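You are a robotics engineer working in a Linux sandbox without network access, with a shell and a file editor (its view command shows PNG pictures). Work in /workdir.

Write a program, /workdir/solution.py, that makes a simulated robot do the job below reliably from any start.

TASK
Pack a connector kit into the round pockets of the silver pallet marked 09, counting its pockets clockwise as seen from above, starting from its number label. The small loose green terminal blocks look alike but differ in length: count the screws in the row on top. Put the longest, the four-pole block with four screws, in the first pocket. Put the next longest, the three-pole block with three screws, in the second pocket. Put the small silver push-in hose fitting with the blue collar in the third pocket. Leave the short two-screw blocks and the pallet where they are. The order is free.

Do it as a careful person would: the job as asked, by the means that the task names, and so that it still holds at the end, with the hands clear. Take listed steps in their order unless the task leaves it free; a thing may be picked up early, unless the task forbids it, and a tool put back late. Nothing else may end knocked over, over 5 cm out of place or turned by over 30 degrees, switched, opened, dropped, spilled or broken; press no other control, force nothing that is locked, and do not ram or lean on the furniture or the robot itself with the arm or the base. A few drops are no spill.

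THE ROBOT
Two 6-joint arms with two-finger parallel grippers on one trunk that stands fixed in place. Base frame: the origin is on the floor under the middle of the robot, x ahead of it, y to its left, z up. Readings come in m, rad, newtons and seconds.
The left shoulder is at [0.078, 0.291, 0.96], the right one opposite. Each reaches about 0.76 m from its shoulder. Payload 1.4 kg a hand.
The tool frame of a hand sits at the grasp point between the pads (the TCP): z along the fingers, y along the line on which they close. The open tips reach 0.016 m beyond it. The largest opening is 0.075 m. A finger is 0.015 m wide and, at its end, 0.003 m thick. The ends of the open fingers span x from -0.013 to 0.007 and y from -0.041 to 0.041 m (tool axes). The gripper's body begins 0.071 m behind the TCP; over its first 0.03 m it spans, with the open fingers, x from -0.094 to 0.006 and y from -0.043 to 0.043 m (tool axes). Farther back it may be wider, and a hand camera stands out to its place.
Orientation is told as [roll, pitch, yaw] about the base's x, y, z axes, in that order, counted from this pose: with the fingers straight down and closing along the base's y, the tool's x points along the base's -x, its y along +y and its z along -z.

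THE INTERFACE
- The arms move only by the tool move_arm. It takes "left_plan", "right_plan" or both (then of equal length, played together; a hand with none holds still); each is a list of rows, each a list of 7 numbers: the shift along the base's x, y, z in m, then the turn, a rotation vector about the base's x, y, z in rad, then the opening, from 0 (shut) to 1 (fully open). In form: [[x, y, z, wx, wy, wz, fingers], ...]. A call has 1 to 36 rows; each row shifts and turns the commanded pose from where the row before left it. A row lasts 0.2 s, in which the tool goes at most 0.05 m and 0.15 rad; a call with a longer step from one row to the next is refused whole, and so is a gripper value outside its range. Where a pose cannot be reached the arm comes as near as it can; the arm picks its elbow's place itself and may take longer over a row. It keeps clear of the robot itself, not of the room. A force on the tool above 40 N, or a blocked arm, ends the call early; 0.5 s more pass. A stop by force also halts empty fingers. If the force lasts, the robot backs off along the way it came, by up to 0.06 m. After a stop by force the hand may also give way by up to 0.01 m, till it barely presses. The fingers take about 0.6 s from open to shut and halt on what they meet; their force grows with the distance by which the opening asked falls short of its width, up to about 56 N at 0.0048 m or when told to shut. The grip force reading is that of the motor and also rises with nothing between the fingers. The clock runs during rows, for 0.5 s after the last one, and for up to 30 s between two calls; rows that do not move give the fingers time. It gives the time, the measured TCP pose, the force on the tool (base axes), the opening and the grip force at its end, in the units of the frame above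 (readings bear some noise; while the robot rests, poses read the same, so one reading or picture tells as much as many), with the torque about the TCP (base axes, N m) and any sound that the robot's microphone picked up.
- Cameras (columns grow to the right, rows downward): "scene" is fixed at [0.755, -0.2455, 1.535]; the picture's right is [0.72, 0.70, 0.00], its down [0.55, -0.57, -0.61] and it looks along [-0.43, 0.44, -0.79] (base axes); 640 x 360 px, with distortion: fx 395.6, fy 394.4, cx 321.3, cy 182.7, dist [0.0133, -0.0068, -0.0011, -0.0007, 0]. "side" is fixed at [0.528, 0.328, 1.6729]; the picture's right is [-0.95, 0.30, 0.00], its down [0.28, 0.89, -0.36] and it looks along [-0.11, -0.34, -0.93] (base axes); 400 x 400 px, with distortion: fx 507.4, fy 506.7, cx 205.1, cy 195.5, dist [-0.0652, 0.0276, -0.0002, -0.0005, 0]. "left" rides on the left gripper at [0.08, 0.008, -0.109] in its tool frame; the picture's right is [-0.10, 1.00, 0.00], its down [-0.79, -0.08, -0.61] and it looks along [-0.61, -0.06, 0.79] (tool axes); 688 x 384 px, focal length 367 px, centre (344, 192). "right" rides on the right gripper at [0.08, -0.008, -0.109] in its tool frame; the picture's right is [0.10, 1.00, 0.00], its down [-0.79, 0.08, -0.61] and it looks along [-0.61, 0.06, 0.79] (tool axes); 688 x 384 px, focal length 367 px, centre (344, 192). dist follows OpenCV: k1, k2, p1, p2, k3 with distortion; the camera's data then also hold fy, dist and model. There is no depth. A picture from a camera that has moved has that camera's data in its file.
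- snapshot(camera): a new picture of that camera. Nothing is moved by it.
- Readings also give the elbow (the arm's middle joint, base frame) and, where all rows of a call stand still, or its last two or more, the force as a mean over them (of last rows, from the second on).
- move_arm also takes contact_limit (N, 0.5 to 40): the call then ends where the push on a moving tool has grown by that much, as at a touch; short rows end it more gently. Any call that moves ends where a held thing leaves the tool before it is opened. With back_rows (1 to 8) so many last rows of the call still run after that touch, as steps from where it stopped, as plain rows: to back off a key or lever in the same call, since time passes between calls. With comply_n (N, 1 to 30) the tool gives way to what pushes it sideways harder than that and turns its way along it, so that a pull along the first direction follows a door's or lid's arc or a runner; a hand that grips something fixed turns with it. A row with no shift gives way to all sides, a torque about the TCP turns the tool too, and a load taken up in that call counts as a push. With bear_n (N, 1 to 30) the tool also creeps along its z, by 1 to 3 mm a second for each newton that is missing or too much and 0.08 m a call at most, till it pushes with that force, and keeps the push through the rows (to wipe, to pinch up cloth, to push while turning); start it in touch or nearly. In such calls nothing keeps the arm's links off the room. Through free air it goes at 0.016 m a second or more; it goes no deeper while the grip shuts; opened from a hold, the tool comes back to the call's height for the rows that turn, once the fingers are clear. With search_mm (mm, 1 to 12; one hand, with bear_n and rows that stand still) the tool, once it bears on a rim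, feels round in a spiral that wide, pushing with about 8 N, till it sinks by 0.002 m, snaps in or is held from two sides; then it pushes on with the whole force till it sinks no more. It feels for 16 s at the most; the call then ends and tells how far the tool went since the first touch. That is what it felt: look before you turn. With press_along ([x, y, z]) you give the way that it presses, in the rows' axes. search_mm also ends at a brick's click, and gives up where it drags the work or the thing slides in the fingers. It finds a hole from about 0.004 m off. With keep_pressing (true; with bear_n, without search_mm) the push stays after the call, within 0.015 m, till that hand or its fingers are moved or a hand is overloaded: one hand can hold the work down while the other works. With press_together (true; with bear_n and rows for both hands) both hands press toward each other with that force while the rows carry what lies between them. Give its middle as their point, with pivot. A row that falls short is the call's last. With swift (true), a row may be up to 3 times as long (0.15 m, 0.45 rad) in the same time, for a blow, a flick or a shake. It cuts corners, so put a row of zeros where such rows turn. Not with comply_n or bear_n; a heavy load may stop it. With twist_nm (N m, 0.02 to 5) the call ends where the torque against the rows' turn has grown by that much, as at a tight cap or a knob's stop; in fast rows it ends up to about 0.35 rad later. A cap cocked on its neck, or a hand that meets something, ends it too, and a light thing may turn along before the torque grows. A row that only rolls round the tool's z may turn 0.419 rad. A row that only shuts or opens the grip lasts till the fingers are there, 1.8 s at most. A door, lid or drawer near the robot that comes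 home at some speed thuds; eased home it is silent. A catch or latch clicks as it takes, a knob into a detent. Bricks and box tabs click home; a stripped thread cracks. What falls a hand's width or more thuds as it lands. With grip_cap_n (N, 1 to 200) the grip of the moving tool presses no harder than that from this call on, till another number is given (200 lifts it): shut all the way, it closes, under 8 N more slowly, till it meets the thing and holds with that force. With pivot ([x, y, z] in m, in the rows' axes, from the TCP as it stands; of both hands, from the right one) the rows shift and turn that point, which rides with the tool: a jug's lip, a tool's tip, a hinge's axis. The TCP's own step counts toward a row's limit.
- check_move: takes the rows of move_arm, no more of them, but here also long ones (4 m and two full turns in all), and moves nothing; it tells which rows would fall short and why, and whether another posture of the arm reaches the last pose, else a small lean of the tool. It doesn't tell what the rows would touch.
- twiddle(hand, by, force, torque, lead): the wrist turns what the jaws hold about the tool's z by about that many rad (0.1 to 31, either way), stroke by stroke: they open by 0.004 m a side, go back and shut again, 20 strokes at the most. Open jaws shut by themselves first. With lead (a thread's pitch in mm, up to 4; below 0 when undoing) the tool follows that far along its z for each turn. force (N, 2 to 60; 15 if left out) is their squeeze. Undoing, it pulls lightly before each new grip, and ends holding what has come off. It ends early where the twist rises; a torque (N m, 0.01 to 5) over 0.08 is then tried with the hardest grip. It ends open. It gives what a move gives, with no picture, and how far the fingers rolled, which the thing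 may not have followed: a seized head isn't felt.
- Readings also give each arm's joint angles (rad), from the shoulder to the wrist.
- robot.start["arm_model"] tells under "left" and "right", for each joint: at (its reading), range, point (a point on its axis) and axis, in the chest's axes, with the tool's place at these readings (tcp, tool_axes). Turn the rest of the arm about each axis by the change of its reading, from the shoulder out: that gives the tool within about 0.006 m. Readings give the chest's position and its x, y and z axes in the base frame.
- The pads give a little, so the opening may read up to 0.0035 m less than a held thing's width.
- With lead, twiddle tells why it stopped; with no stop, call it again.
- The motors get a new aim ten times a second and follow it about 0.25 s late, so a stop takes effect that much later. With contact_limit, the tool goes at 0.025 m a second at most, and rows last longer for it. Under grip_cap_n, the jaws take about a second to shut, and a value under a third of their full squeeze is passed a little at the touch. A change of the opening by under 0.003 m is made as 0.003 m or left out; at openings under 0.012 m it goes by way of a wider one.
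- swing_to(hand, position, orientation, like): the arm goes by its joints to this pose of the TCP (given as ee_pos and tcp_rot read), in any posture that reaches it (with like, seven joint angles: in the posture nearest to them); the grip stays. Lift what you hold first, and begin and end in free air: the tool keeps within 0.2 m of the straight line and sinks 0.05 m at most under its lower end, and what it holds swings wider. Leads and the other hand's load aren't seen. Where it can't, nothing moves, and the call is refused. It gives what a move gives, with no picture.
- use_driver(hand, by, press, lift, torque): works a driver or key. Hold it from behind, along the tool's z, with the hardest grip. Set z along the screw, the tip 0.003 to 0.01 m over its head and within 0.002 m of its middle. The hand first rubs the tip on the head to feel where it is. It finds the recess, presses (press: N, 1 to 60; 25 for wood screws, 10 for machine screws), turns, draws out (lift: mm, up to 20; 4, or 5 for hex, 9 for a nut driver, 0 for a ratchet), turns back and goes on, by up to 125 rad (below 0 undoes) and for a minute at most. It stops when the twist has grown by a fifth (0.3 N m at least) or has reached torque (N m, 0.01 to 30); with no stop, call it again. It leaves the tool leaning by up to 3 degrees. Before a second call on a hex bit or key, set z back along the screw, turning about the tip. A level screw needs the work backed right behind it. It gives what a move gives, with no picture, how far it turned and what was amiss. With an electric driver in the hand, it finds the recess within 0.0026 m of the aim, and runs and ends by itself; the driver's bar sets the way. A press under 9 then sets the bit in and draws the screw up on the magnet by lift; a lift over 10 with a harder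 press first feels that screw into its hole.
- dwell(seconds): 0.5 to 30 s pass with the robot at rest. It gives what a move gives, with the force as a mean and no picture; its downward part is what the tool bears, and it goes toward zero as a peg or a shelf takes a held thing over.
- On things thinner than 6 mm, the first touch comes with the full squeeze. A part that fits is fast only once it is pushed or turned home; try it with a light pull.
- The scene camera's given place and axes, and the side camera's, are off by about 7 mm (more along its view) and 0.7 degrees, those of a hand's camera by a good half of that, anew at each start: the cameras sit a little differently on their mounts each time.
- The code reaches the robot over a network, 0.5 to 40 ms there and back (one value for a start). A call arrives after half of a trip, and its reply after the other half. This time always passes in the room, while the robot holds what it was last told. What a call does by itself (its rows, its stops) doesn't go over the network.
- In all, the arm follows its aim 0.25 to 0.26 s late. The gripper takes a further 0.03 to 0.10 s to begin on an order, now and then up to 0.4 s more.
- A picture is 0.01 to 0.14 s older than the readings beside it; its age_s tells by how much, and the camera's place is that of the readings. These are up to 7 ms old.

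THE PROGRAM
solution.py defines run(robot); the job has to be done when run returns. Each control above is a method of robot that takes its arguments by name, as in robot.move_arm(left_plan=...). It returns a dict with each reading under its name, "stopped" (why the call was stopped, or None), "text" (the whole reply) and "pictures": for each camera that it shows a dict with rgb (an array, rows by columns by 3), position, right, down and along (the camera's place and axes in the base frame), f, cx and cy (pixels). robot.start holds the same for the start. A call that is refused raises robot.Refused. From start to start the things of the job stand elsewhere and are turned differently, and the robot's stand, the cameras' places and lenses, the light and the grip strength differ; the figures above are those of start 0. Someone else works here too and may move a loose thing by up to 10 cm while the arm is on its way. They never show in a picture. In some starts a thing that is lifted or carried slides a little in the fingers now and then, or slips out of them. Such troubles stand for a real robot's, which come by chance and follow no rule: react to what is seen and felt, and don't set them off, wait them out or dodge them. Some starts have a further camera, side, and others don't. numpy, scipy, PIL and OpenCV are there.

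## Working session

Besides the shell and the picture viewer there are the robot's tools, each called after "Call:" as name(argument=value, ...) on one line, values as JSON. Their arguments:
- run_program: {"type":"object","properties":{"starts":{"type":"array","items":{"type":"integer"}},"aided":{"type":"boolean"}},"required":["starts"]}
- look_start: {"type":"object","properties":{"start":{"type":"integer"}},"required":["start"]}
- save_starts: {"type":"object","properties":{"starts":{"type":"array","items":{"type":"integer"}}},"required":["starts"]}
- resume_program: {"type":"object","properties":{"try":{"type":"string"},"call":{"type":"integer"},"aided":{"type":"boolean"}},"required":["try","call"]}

Start 0 reads:
t: 0.0
left_ee_pos: [0.2983, 0.1486, 1.007]
left_tcp_rot: [-0.01, -0.003, -0.002]
left_force: [-0.2, -0.3, 0.5]
left_torque: [0.01, -0.01, 0.01]
left_finger_gap: 0.0749
left_grip_force: 0.0
left_joint angles: [0.489, 0.182, 0.0, 1.518, 1.433, 1.562, 0.487]
left_elbow: [0.1199, 0.268, 1.2199]
right_ee_pos: [0.2553, -0.0949, 1.0071]
right_tcp_rot: [0.009, 0.0, 0.004]
right_force: [-0.7, -0.7, 0.0]
right_torque: [-0.02, -0.01, -0.02]
right_finger_gap: 0.0749
right_grip_force: 0.1
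right_joint angles: [0.705, 0.164, 0.0, 1.541, 1.431, 1.564, 0.702]
right_elbow: [0.1079, -0.259, 1.2199]
chest position: [0.0001, 0.0001, 0.9601]
chest axes: [[1.0, 0.0, 0.0], [0.0, 1.0, 0.0], [0.0, 0.0, 1.0]]
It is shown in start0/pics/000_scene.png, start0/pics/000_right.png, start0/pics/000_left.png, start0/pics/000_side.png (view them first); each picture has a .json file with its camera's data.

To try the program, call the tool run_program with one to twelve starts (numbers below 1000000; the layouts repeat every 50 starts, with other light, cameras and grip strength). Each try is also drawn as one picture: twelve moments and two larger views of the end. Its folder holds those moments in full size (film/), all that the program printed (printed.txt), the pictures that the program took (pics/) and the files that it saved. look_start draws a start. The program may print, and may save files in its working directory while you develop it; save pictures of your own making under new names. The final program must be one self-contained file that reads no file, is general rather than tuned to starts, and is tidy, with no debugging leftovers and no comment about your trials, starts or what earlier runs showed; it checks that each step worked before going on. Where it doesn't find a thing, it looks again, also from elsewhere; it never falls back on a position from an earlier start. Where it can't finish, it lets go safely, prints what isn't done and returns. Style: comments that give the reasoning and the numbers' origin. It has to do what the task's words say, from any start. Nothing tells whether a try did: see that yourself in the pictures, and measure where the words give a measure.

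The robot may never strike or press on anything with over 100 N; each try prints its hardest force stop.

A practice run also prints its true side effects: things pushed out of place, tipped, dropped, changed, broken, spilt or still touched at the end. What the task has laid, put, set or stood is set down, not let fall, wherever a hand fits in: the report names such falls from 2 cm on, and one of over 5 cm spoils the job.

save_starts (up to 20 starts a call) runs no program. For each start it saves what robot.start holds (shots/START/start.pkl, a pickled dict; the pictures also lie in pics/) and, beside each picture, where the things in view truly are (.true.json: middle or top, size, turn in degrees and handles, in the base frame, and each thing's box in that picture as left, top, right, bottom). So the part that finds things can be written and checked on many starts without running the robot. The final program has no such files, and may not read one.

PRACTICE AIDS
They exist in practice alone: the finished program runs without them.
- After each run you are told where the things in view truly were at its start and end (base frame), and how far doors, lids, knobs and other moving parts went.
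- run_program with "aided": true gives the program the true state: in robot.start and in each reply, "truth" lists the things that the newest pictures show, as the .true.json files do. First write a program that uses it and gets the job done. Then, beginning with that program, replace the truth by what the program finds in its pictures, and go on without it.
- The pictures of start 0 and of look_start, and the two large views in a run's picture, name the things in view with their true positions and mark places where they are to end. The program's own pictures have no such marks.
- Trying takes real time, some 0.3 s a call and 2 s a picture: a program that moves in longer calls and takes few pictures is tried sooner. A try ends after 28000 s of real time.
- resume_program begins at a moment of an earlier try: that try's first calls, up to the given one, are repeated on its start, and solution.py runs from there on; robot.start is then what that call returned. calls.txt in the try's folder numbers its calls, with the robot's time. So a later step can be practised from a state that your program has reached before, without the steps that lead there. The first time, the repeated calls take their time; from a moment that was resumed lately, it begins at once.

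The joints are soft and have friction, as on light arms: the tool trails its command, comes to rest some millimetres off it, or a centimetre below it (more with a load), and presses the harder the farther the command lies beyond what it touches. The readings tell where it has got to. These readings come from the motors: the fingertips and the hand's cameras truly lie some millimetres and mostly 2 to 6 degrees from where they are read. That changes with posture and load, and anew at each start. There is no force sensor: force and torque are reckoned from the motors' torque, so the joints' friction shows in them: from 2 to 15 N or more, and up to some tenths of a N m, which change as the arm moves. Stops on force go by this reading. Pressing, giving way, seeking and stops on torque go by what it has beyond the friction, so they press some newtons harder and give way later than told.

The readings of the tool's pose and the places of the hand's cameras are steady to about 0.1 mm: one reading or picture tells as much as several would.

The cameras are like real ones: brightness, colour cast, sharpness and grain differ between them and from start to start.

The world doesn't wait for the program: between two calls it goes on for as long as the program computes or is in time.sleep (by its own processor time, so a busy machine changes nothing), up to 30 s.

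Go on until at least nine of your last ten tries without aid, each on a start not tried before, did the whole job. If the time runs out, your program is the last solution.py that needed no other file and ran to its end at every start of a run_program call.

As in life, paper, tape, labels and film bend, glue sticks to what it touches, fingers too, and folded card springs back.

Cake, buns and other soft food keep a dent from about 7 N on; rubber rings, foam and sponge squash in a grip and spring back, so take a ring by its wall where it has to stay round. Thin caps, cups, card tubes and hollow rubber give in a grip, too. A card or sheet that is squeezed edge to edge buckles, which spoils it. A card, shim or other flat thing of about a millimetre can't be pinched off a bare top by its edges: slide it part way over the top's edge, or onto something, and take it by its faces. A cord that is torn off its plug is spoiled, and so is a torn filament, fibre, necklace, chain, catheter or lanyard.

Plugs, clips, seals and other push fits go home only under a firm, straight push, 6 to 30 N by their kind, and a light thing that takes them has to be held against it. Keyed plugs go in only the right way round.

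```bash
cd /workdir; ls -laR . | head -50; cat start0/pics/*.json; nproc; python3 -c "import cv2, scipy, numpy; print(cv2.__version__, scipy.__version__, numpy.__version__)"; pip list 2>/dev/null
```

```text
.:
total 16
drwxr-xr-x  4 agent agent 4096 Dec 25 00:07 .
drwxr-xr-x 22 root  root  4096 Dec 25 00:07 ..
drwxr-xr-x  2 agent agent 4096 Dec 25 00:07 pics
drwxr-xr-x  3 agent agent 4096 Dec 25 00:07 start0

./pics:
total 8
drwxr-xr-x 2 agent agent 4096 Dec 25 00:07 .
drwxr-xr-x 4 agent agent 4096 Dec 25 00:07 ..

./start0:
total 12
drwxr-xr-x 3 agent agent 4096 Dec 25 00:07 .
drwxr-xr-x 4 agent agent 4096 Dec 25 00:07 ..
drwxr-xr-x 2 agent agent 4096 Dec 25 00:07 pics

./start0/pics:
total 1280
drwxr-xr-x 2 agent agent   4096 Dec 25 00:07 .
drwxr-xr-x 3 agent agent   4096 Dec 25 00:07 ..
-rw-r--r-- 1 agent agent    198 Jan  1  1970 000_left.json
-rw-r--r-- 1 agent agent 303586 Jan  1  1970 000_left.png
-rw-r--r-- 1 agent agent    197 Jan  1  1970 000_right.json
-rw-r--r-- 1 agent agent 376086 Jan  1  1970 000_right.png
-rw-r--r-- 1 agent agent    275 Jan  1  1970 000_scene.json
-rw-r--r-- 1 agent agent 364911 Jan  1  1970 000_scene.png
-rw-r--r-- 1 agent agent    276 Jan  1  1970 000_side.json
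-rw-r--r-- 1 agent agent 232401 Jan  1  1970 000_side.png
{"position": [0.2182, 0.1573, 1.1167], "right": [0.0998, 0.9949, -0.011], "down": [0.7861, -0.072, 0.6139], "along": [0.6099, -0.0699, -0.7893], "f": 367.2, "cx": 344.0, "cy": 192.0, "age_s": 0.017}{"position": [0.1757, -0.1046, 1.1171], "right": [-0.0996, 0.995, 0.0084], "down": [0.7882, 0.0738, 0.611], "along": [0.6074, 0.0675, -0.7916], "f": 367.2, "cx": 344.0, "cy": 192.0, "age_s": 0.024}{"position": [0.755, -0.2455, 1.535], "right": [0.7154, 0.6987, 0.0], "down": [0.5539, -0.5672, -0.6094], "along": [-0.4258, 0.436, -0.7928], "f": 395.6, "cx": 321.3, "cy": 182.7, "fy": 394.4, "dist": [0.0133, -0.0068, -0.0011, -0.0007, 0], "model": "radial", "age_s": 0.076}{"position": [0.528, 0.328, 1.6729], "right": [-0.9524, 0.3048, 0.0], "down": [0.2843, 0.8884, -0.3605], "along": [-0.1099, -0.3434, -0.9327], "f": 507.4, "cx": 205.1, "cy": 195.5, "fy": 506.7, "dist": [-0.0652, 0.0276, -0.0002, -0.0005, 0], "model": "radial", "age_s": 0.043}2
4.12.0 1.16.1 2.3.5
```

View /workdir/start0/pics/000_scene.png

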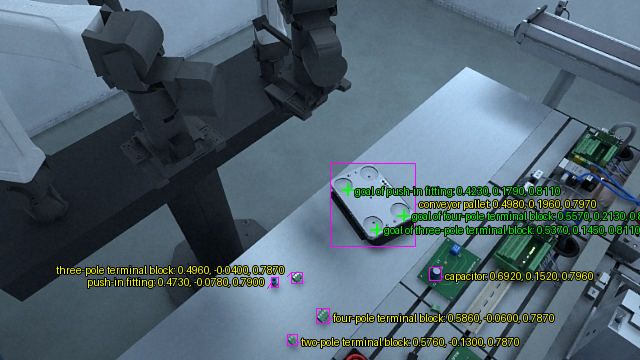

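View /workdir/start0/pics/000_right.png

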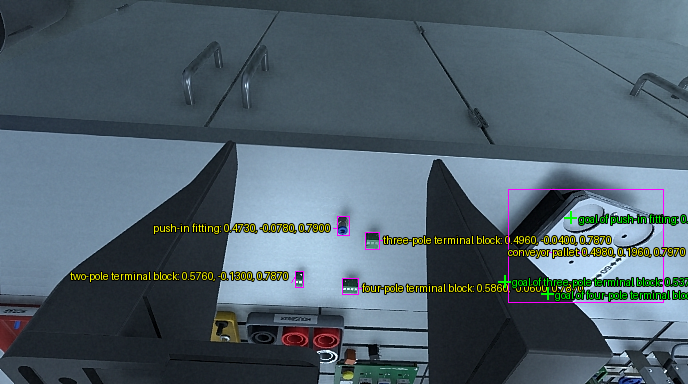

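View /workdir/start0/pics/000_left.png

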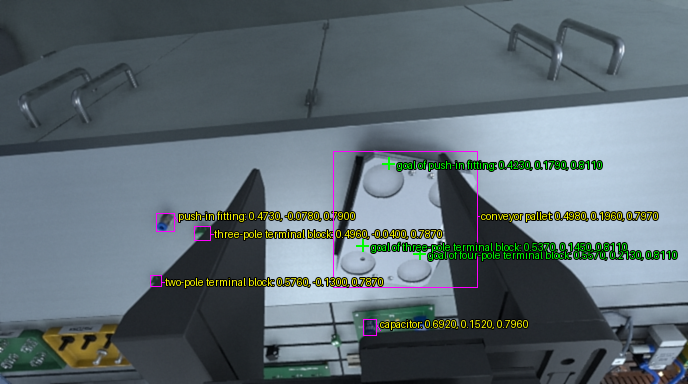

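View /workdir/start0/pics/000_side.png

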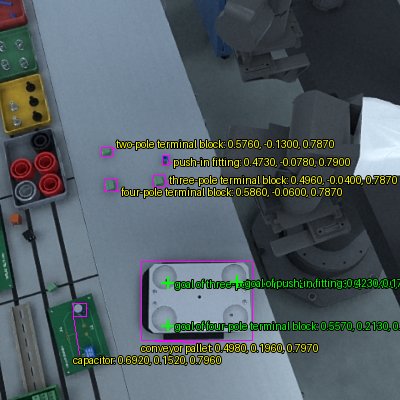

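Call:
save_starts(starts=[0,1,2,3,4,5,6,7,8,9,10,11,12,13,14,15,16,17,18,19])

```text
shots/0: start.pkl, pics/000_scene.true.json, pics/000_right.true.json, pics/000_left.true.json, pics/000_side.true.json
shots/1: start.pkl, pics/000_scene.true.json, pics/000_right.true.json, pics/000_left.true.json, pics/000_side.true.json
shots/2: start.pkl, pics/000_scene.true.json, pics/000_right.true.json, pics/000_left.true.json, pics/000_side.true.json
shots/3: start.pkl, pics/000_scene.true.json, pics/000_right.true.json, pics/000_left.true.json, pics/000_side.true.json
shots/4: start.pkl, pics/000_scene.true.json, pics/000_right.true.json, pics/000_left.true.json, pics/000_side.true.json
shots/5: start.pkl, pics/000_scene.true.json, pics/000_right.true.json, pics/000_left.true.json, pics/000_side.true.json
shots/6: start.pkl, pics/000_scene.true.json, pics/000_right.true.json, pics/000_left.true.json, pics/000_side.true.json
shots/7: start.pkl, pics/000_scene.true.json, pics/000_right.true.json, pics/000_left.true.json, pics/000_side.true.json
shots/8: start.pkl, pics/000_scene.true.json, pics/000_right.true.json, pics/000_left.true.json, pics/000_side.true.json
shots/9: start.pkl, pics/000_scene.true.json, pics/000_right.true.json, pics/000_left.true.json, pics/000_side.true.json
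shots/10: start.pkl, pics/000_scene.true.json, pics/000_right.true.json, pics/000_left.true.json, pics/000_side.true.json
shots/11: start.pkl, pics/000_scene.true.json, pics/000_right.true.json, pics/000_left.true.json, pics/000_side.true.json
shots/12: start.pkl, pics/000_scene.true.json, pics/000_right.true.json, pics/000_left.true.json, pics/000_side.true.json
shots/13: start.pkl, pics/000_scene.true.json, pics/000_right.true.json, pics/000_left.true.json, pics/000_side.true.json
shots/14: start.pkl, pics/000_scene.true.json, pics/000_right.true.json, pics/000_left.true.json, pics/000_side.true.json
shots/15: start.pkl, pics/000_scene.true.json, pics/000_right.true.json, pics/000_left.true.json, pics/000_side.true.json
shots/16: start.pkl, pics/000_scene.true.json, pics/000_right.true.json, pics/000_left.true.json, pics/000_side.true.json
shots/17: start.pkl, pics/000_scene.true.json, pics/000_right.true.json, pics/000_left.true.json, pics/000_side.true.json
shots/18: start.pkl, pics/000_scene.true.json, pics/000_right.true.json, pics/000_left.true.json, pics/000_side.true.json
shots/19: start.pkl, pics/000_scene.true.json, pics/000_right.true.json, pics/000_left.true.json, pics/000_side.true.json
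```

```bash
cd /workdir; ls -R shots | head -40; cat shots/0/pics/*scene*.true.json; python3 -c "
import pickle
d=pickle.load(open('shots/0/start.pkl','rb'))
for k,v in d.items():
    if k=='pictures':
        for c,p in v.items(): print(c,{a:(b if a!='rgb' else b.shape) for a,b in p.items()})
    else: print(k,repr(v))
"
```

```text
shots:
0
1
10
11
12
13
14
15
16
17
18
19
2
3
4
5
6
7
8
9

shots/0:
pics
start.pkl

shots/0/pics:
000_left.json
000_left.png
000_left.true.json
000_right.json
000_right.png
000_right.true.json
000_scene.json
000_scene.png
000_scene.true.json
000_side.json
000_side.png
000_side.true.json

{"time_s": 0.0, "things": [{"name": "four-pole terminal block", "centre": [0.586, -0.06, 0.787], "size": [0.02, 0.014, 0.018], "yaw": -90.0, "tilt": 90, "foot_top_z": [0.78, 0.794], "box": [316, 308, 329, 323]}, {"name": "front right pocket of pallet nine", "top": [0.557, 0.213, 0.811], "size": [0.042, 0.042], "yaw": 73.0}, {"name": "three-pole terminal block", "centre": [0.496, -0.04, 0.787], "size": [0.015, 0.014, 0.018], "yaw": -90.0, "tilt": 90, "foot_top_z": [0.78, 0.794], "box": [291, 272, 302, 283]}, {"name": "front left pocket of pallet nine", "top": [0.537, 0.145, 0.811], "size": [0.042, 0.042], "yaw": 73.0}, {"name": "push-in fitting", "centre": [0.473, -0.078, 0.79], "size": [0.012, 0.014, 0.02], "yaw": 90.0, "tilt": 0, "foot_top_z": [0.78, 0.799], "box": [271, 277, 278, 287]}, {"name": "rear left pocket of pallet nine", "top": [0.423, 0.179, 0.811], "size": [0.042, 0.042], "yaw": 73.0}, {"name": "conveyor pallet", "centre": [0.498, 0.196, 0.797], "size": [0.132, 0.186, 0.035], "yaw": 73.0, "tilt": 0, "foot_top_z": [0.78, 0.815], "box": [330, 163, 415, 246]}, {"name": "two-pole terminal block", "centre": [0.576, -0.13, 0.787], "size": [0.01, 0.014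, 0.018], "yaw": -90.0, "tilt": 90, "foot_top_z": [0.78, 0.794], "box": [287, 334, 297, 345]}, {"name": "capacitor", "centre": [0.692, 0.152, 0.796], "size": [0.018, 0.018, 0.029], "yaw": -87.0, "tilt": 0, "foot_top_z": [0.782, 0.811], "box": [429, 267, 441, 280]}]}stopped None
text 't: 0.0\nleft_ee_pos: [0.2983, 0.1486, 1.007]\nleft_tcp_rot: [-0.01, -0.003, -0.002]\nleft_force: [-0.2, -0.3, 0.5]\nleft_torque: [0.01, -0.01, 0.01]\nleft_finger_gap: 0.0749\nleft_grip_force: 0.0\nleft_joint angles: [0.489, 0.182, 0.0, 1.518, 1.433, 1.562, 0.487]\nleft_elbow: [0.1199, 0.268, 1.2199]\nright_ee_pos: [0.2553, -0.0949, 1.0071]\nright_tcp_rot: [0.009, 0.0, 0.004]\nright_force: [-0.7, -0.7, 0.0]\nright_torque: [-0.02, -0.01, -0.02]\nright_finger_gap: 0.0749\nright_grip_force: 0.1\nright_joint angles: [0.705, 0.164, 0.0, 1.541, 1.431, 1.564, 0.702]\nright_elbow: [0.1079, -0.259, 1.2199]\nchest position: [0.0001, 0.0001, 0.9601]\nchest axes: [[1.0, 0.0, 0.0], [0.0, 1.0, 0.0], [0.0, 0.0, 1.0]]'
t 0.0
left_ee_pos [0.2983, 0.1486, 1.007]
left_tcp_rot [-0.01, -0.003, -0.002]
left_force [-0.2, -0.3, 0.5]
left_torque [0.01, -0.01, 0.01]
left_finger_gap 0.0749
left_grip_force 0.0
left_joint angles [0.489, 0.182, 0.0, 1.518, 1.433, 1.562, 0.487]
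left_elbow [0.1199, 0.268, 1.2199]
right_ee_pos [0.2553, -0.0949, 1.0071]
right_tcp_rot [0.009, 0.0, 0.004]
right_force [-0.7, -0.7, 0.0]
right_torque [-0.02, -0.01, -0.02]
right_finger_gap 0.0749
right_grip_force 0.1
right_joint angles [0.705, 0.164, 0.0, 1.541, 1.431, 1.564, 0.702]
right_elbow [0.1079, -0.259, 1.2199]
chest position [0.0001, 0.0001, 0.9601]
chest axes [[1.0, 0.0, 0.0], [0.0, 1.0, 0.0], [0.0, 0.0, 1.0]]
scene {'position': array([ 0.755 , -0.2455,  1.535 ]), 'right': array([0.7154, 0.6987, 0.    ]), 'down': array([ 0.5539, -0.5672, -0.6094]), 'along': array([-0.4258,  0.436 , -0.7928]), 'f': 395.6, 'cx': 321.3, 'cy': 182.7, 'fy': 394.4, 'dist': array([ 0.0133, -0.0068, -0.0011, -0.0007,  0.    ]), 'model': 'radial', 'age_s': 0.076, 'rgb': (360, 640, 3)}
right {'position': array([ 0.1757, -0.1046,  1.1171]), 'right': array([-0.0996,  0.995 ,  0.0084]), 'down': array([0.7882, 0.0738, 0.611 ]), 'along': array([ 0.6074,  0.0675, -0.7916]), 'f': 367.2, 'cx': 344.0, 'cy': 192.0, 'age_s': 0.024, 'rgb': (384, 688, 3)}
left {'position': array([0.2182, 0.1573, 1.1167]), 'right': array([ 0.0998,  0.9949, -0.011 ]), 'down': array([ 0.7861, -0.072 ,  0.6139]), 'along': array([ 0.6099, -0.0699, -0.7893]), 'f': 367.2, 'cx': 344.0, 'cy': 192.0, 'age_s': 0.017, 'rgb': (384, 688, 3)}
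side {'position': array([0.528 , 0.328 , 1.6729]), 'right': array([-0.9524,  0.3048,  0.    ]), 'down': array([ 0.2843,  0.8884, -0.3605]), 'along': array([-0.1099, -0.3434, -0.9327]), 'f': 507.4, 'cx': 205.1, 'cy': 195.5, 'fy': 506.7, 'dist': array([-0.0652,  0.0276, -0.0002, -0.0005,  0.    ]), 'model': 'radial', 'age_s': 0.043, 'rgb': (400, 400, 3)}
arm_model {'left': {'at': [0.48869, 0.18186, 0.0, 1.51844, 1.43379, 1.56277, 0.4873], 'range': [[-2.58309, 3.01942], [-1.53589, 2.05949], [0.0, 0.0], [0.03491, 3.05433], [-1.53589, 1.53589], [0.03491, 3.10669], [-2.05949, 2.05949]], 'point': [[0.06, 0.3, -0.0409], [0.0776, 0.2906, 0.0], [0.0776, 0.2906, 0.0], [0.1198, 0.2682, 0.2596], [0.3412, 0.1505, 0.2875], [0.3765, 0.1317, 0.2138], [0.3418, 0.1499, 0.1782]], 'axis': [[0.0, 0.0, -1.0], [0.4695, 0.8829, 0.0], [0.0, 0.0, 0.0], [0.4695, 0.8829, 0.0], [0.4695, 0.8829, 0.0], [0.8829, -0.4695, 0.0076], [-0.0029, 0.0106, 0.9999]], 'slides': [False, False, False, False, False, False, False], 'tcp': [0.2981, 0.1485, 0.0471], 'tool_axes': [[-1.0, 0.0015, -0.003], [0.0015, 0.9999, -0.0106], [0.0029, -0.0106, -0.9999]]}, 'right': {'at': [0.70529, 0.16336, 0.0, 1.54147, 1.43117, 1.56364, 0.7025], 'range': [[-2.58309, 3.01942], [-1.53589, 2.05949], [0.0, 0.0], [0.03491, 3.05433], [-1.53589, 1.53589], [0.03491, 3.10669], [-2.05949, 2.05949]], 'point': [[0.06, -0.3, -0.0409], [0.0752, -0.287, 0.0], [0.0752, -0.287, 0.0], [0.1079, -0.2592, 0.2605], [0.2989, -0.0966, 0.2872], [0.3293, -0.0707, 0.2134], [0.2992, -0.096, 0.1779]], 'axis': [[0.0, 0.0, 1.0], [-0.6482, 0.7614, 0.0], [0.0, 0.0, 0.0], [-0.6482, 0.7614, 0.0], [-0.6482, 0.7614, 0.0], [-0.7614, -0.6482, -0.0055], [-0.0005, 0.009, -1.0]], 'slides': [False, False, False, False, False, False, False], 'tcp': [0.2552, -0.095, 0.0469],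 'tool_axes': [[-1.0, -0.0028, 0.0004], [-0.0028, 1.0, 0.009], [-0.0005, 0.009, -1.0]]}}
```

Call:
save_starts(starts=[20,21,22,23,24,25,26,27,28,29,30,31,32,33,34,35,36,37,38,39])

```text
shots/20: start.pkl, pics/000_scene.true.json, pics/000_right.true.json, pics/000_left.true.json, pics/000_side.true.json
shots/21: start.pkl, pics/000_scene.true.json, pics/000_right.true.json, pics/000_left.true.json, pics/000_side.true.json
shots/22: start.pkl, pics/000_scene.true.json, pics/000_right.true.json, pics/000_left.true.json, pics/000_side.true.json
shots/23: start.pkl, pics/000_scene.true.json, pics/000_right.true.json, pics/000_left.true.json, pics/000_side.true.json
shots/24: start.pkl, pics/000_scene.true.json, pics/000_right.true.json, pics/000_left.true.json, pics/000_side.true.json
shots/25: start.pkl, pics/000_scene.true.json, pics/000_right.true.json, pics/000_left.true.json, pics/000_side.true.json
shots/26: start.pkl, pics/000_scene.true.json, pics/000_right.true.json, pics/000_left.true.json, pics/000_side.true.json
shots/27: start.pkl, pics/000_scene.true.json, pics/000_right.true.json, pics/000_left.true.json, pics/000_side.true.json
shots/28: start.pkl, pics/000_scene.true.json, pics/000_right.true.json, pics/000_left.true.json, pics/000_side.true.json
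shots/29: start.pkl, pics/000_scene.true.json, pics/000_right.true.json, pics/000_left.true.json, pics/000_side.true.json
shots/30: start.pkl, pics/000_scene.true.json, pics/000_right.true.json, pics/000_left.true.json, pics/000_side.true.json
shots/31: start.pkl, pics/000_scene.true.json, pics/000_right.true.json, pics/000_left.true.json, pics/000_side.true.json
shots/32: start.pkl, pics/000_scene.true.json, pics/000_right.true.json, pics/000_left.true.json, pics/000_side.true.json
shots/33: start.pkl, pics/000_scene.true.json, pics/000_right.true.json, pics/000_left.true.json, pics/000_side.true.json
shots/34: start.pkl, pics/000_scene.true.json, pics/000_right.true.json, pics/000_left.true.json, pics/000_side.true.json
shots/35: start.pkl, pics/000_scene.true.json, pics/000_right.true.json, pics/000_left.true.json, pics/000_side.true.json
shots/36: start.pkl, pics/000_scene.true.json, pics/000_right.true.json, pics/000_left.true.json, pics/000_side.true.json
shots/37: start.pkl, pics/000_scene.true.json, pics/000_right.true.json, pics/000_left.true.json, pics/000_side.true.json
shots/38: start.pkl, pics/000_scene.true.json, pics/000_right.true.json, pics/000_left.true.json, pics/000_side.true.json
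shots/39: start.pkl, pics/000_scene.true.json, pics/000_right.true.json, pics/000_left.true.json, pics/000_side.true.json
```

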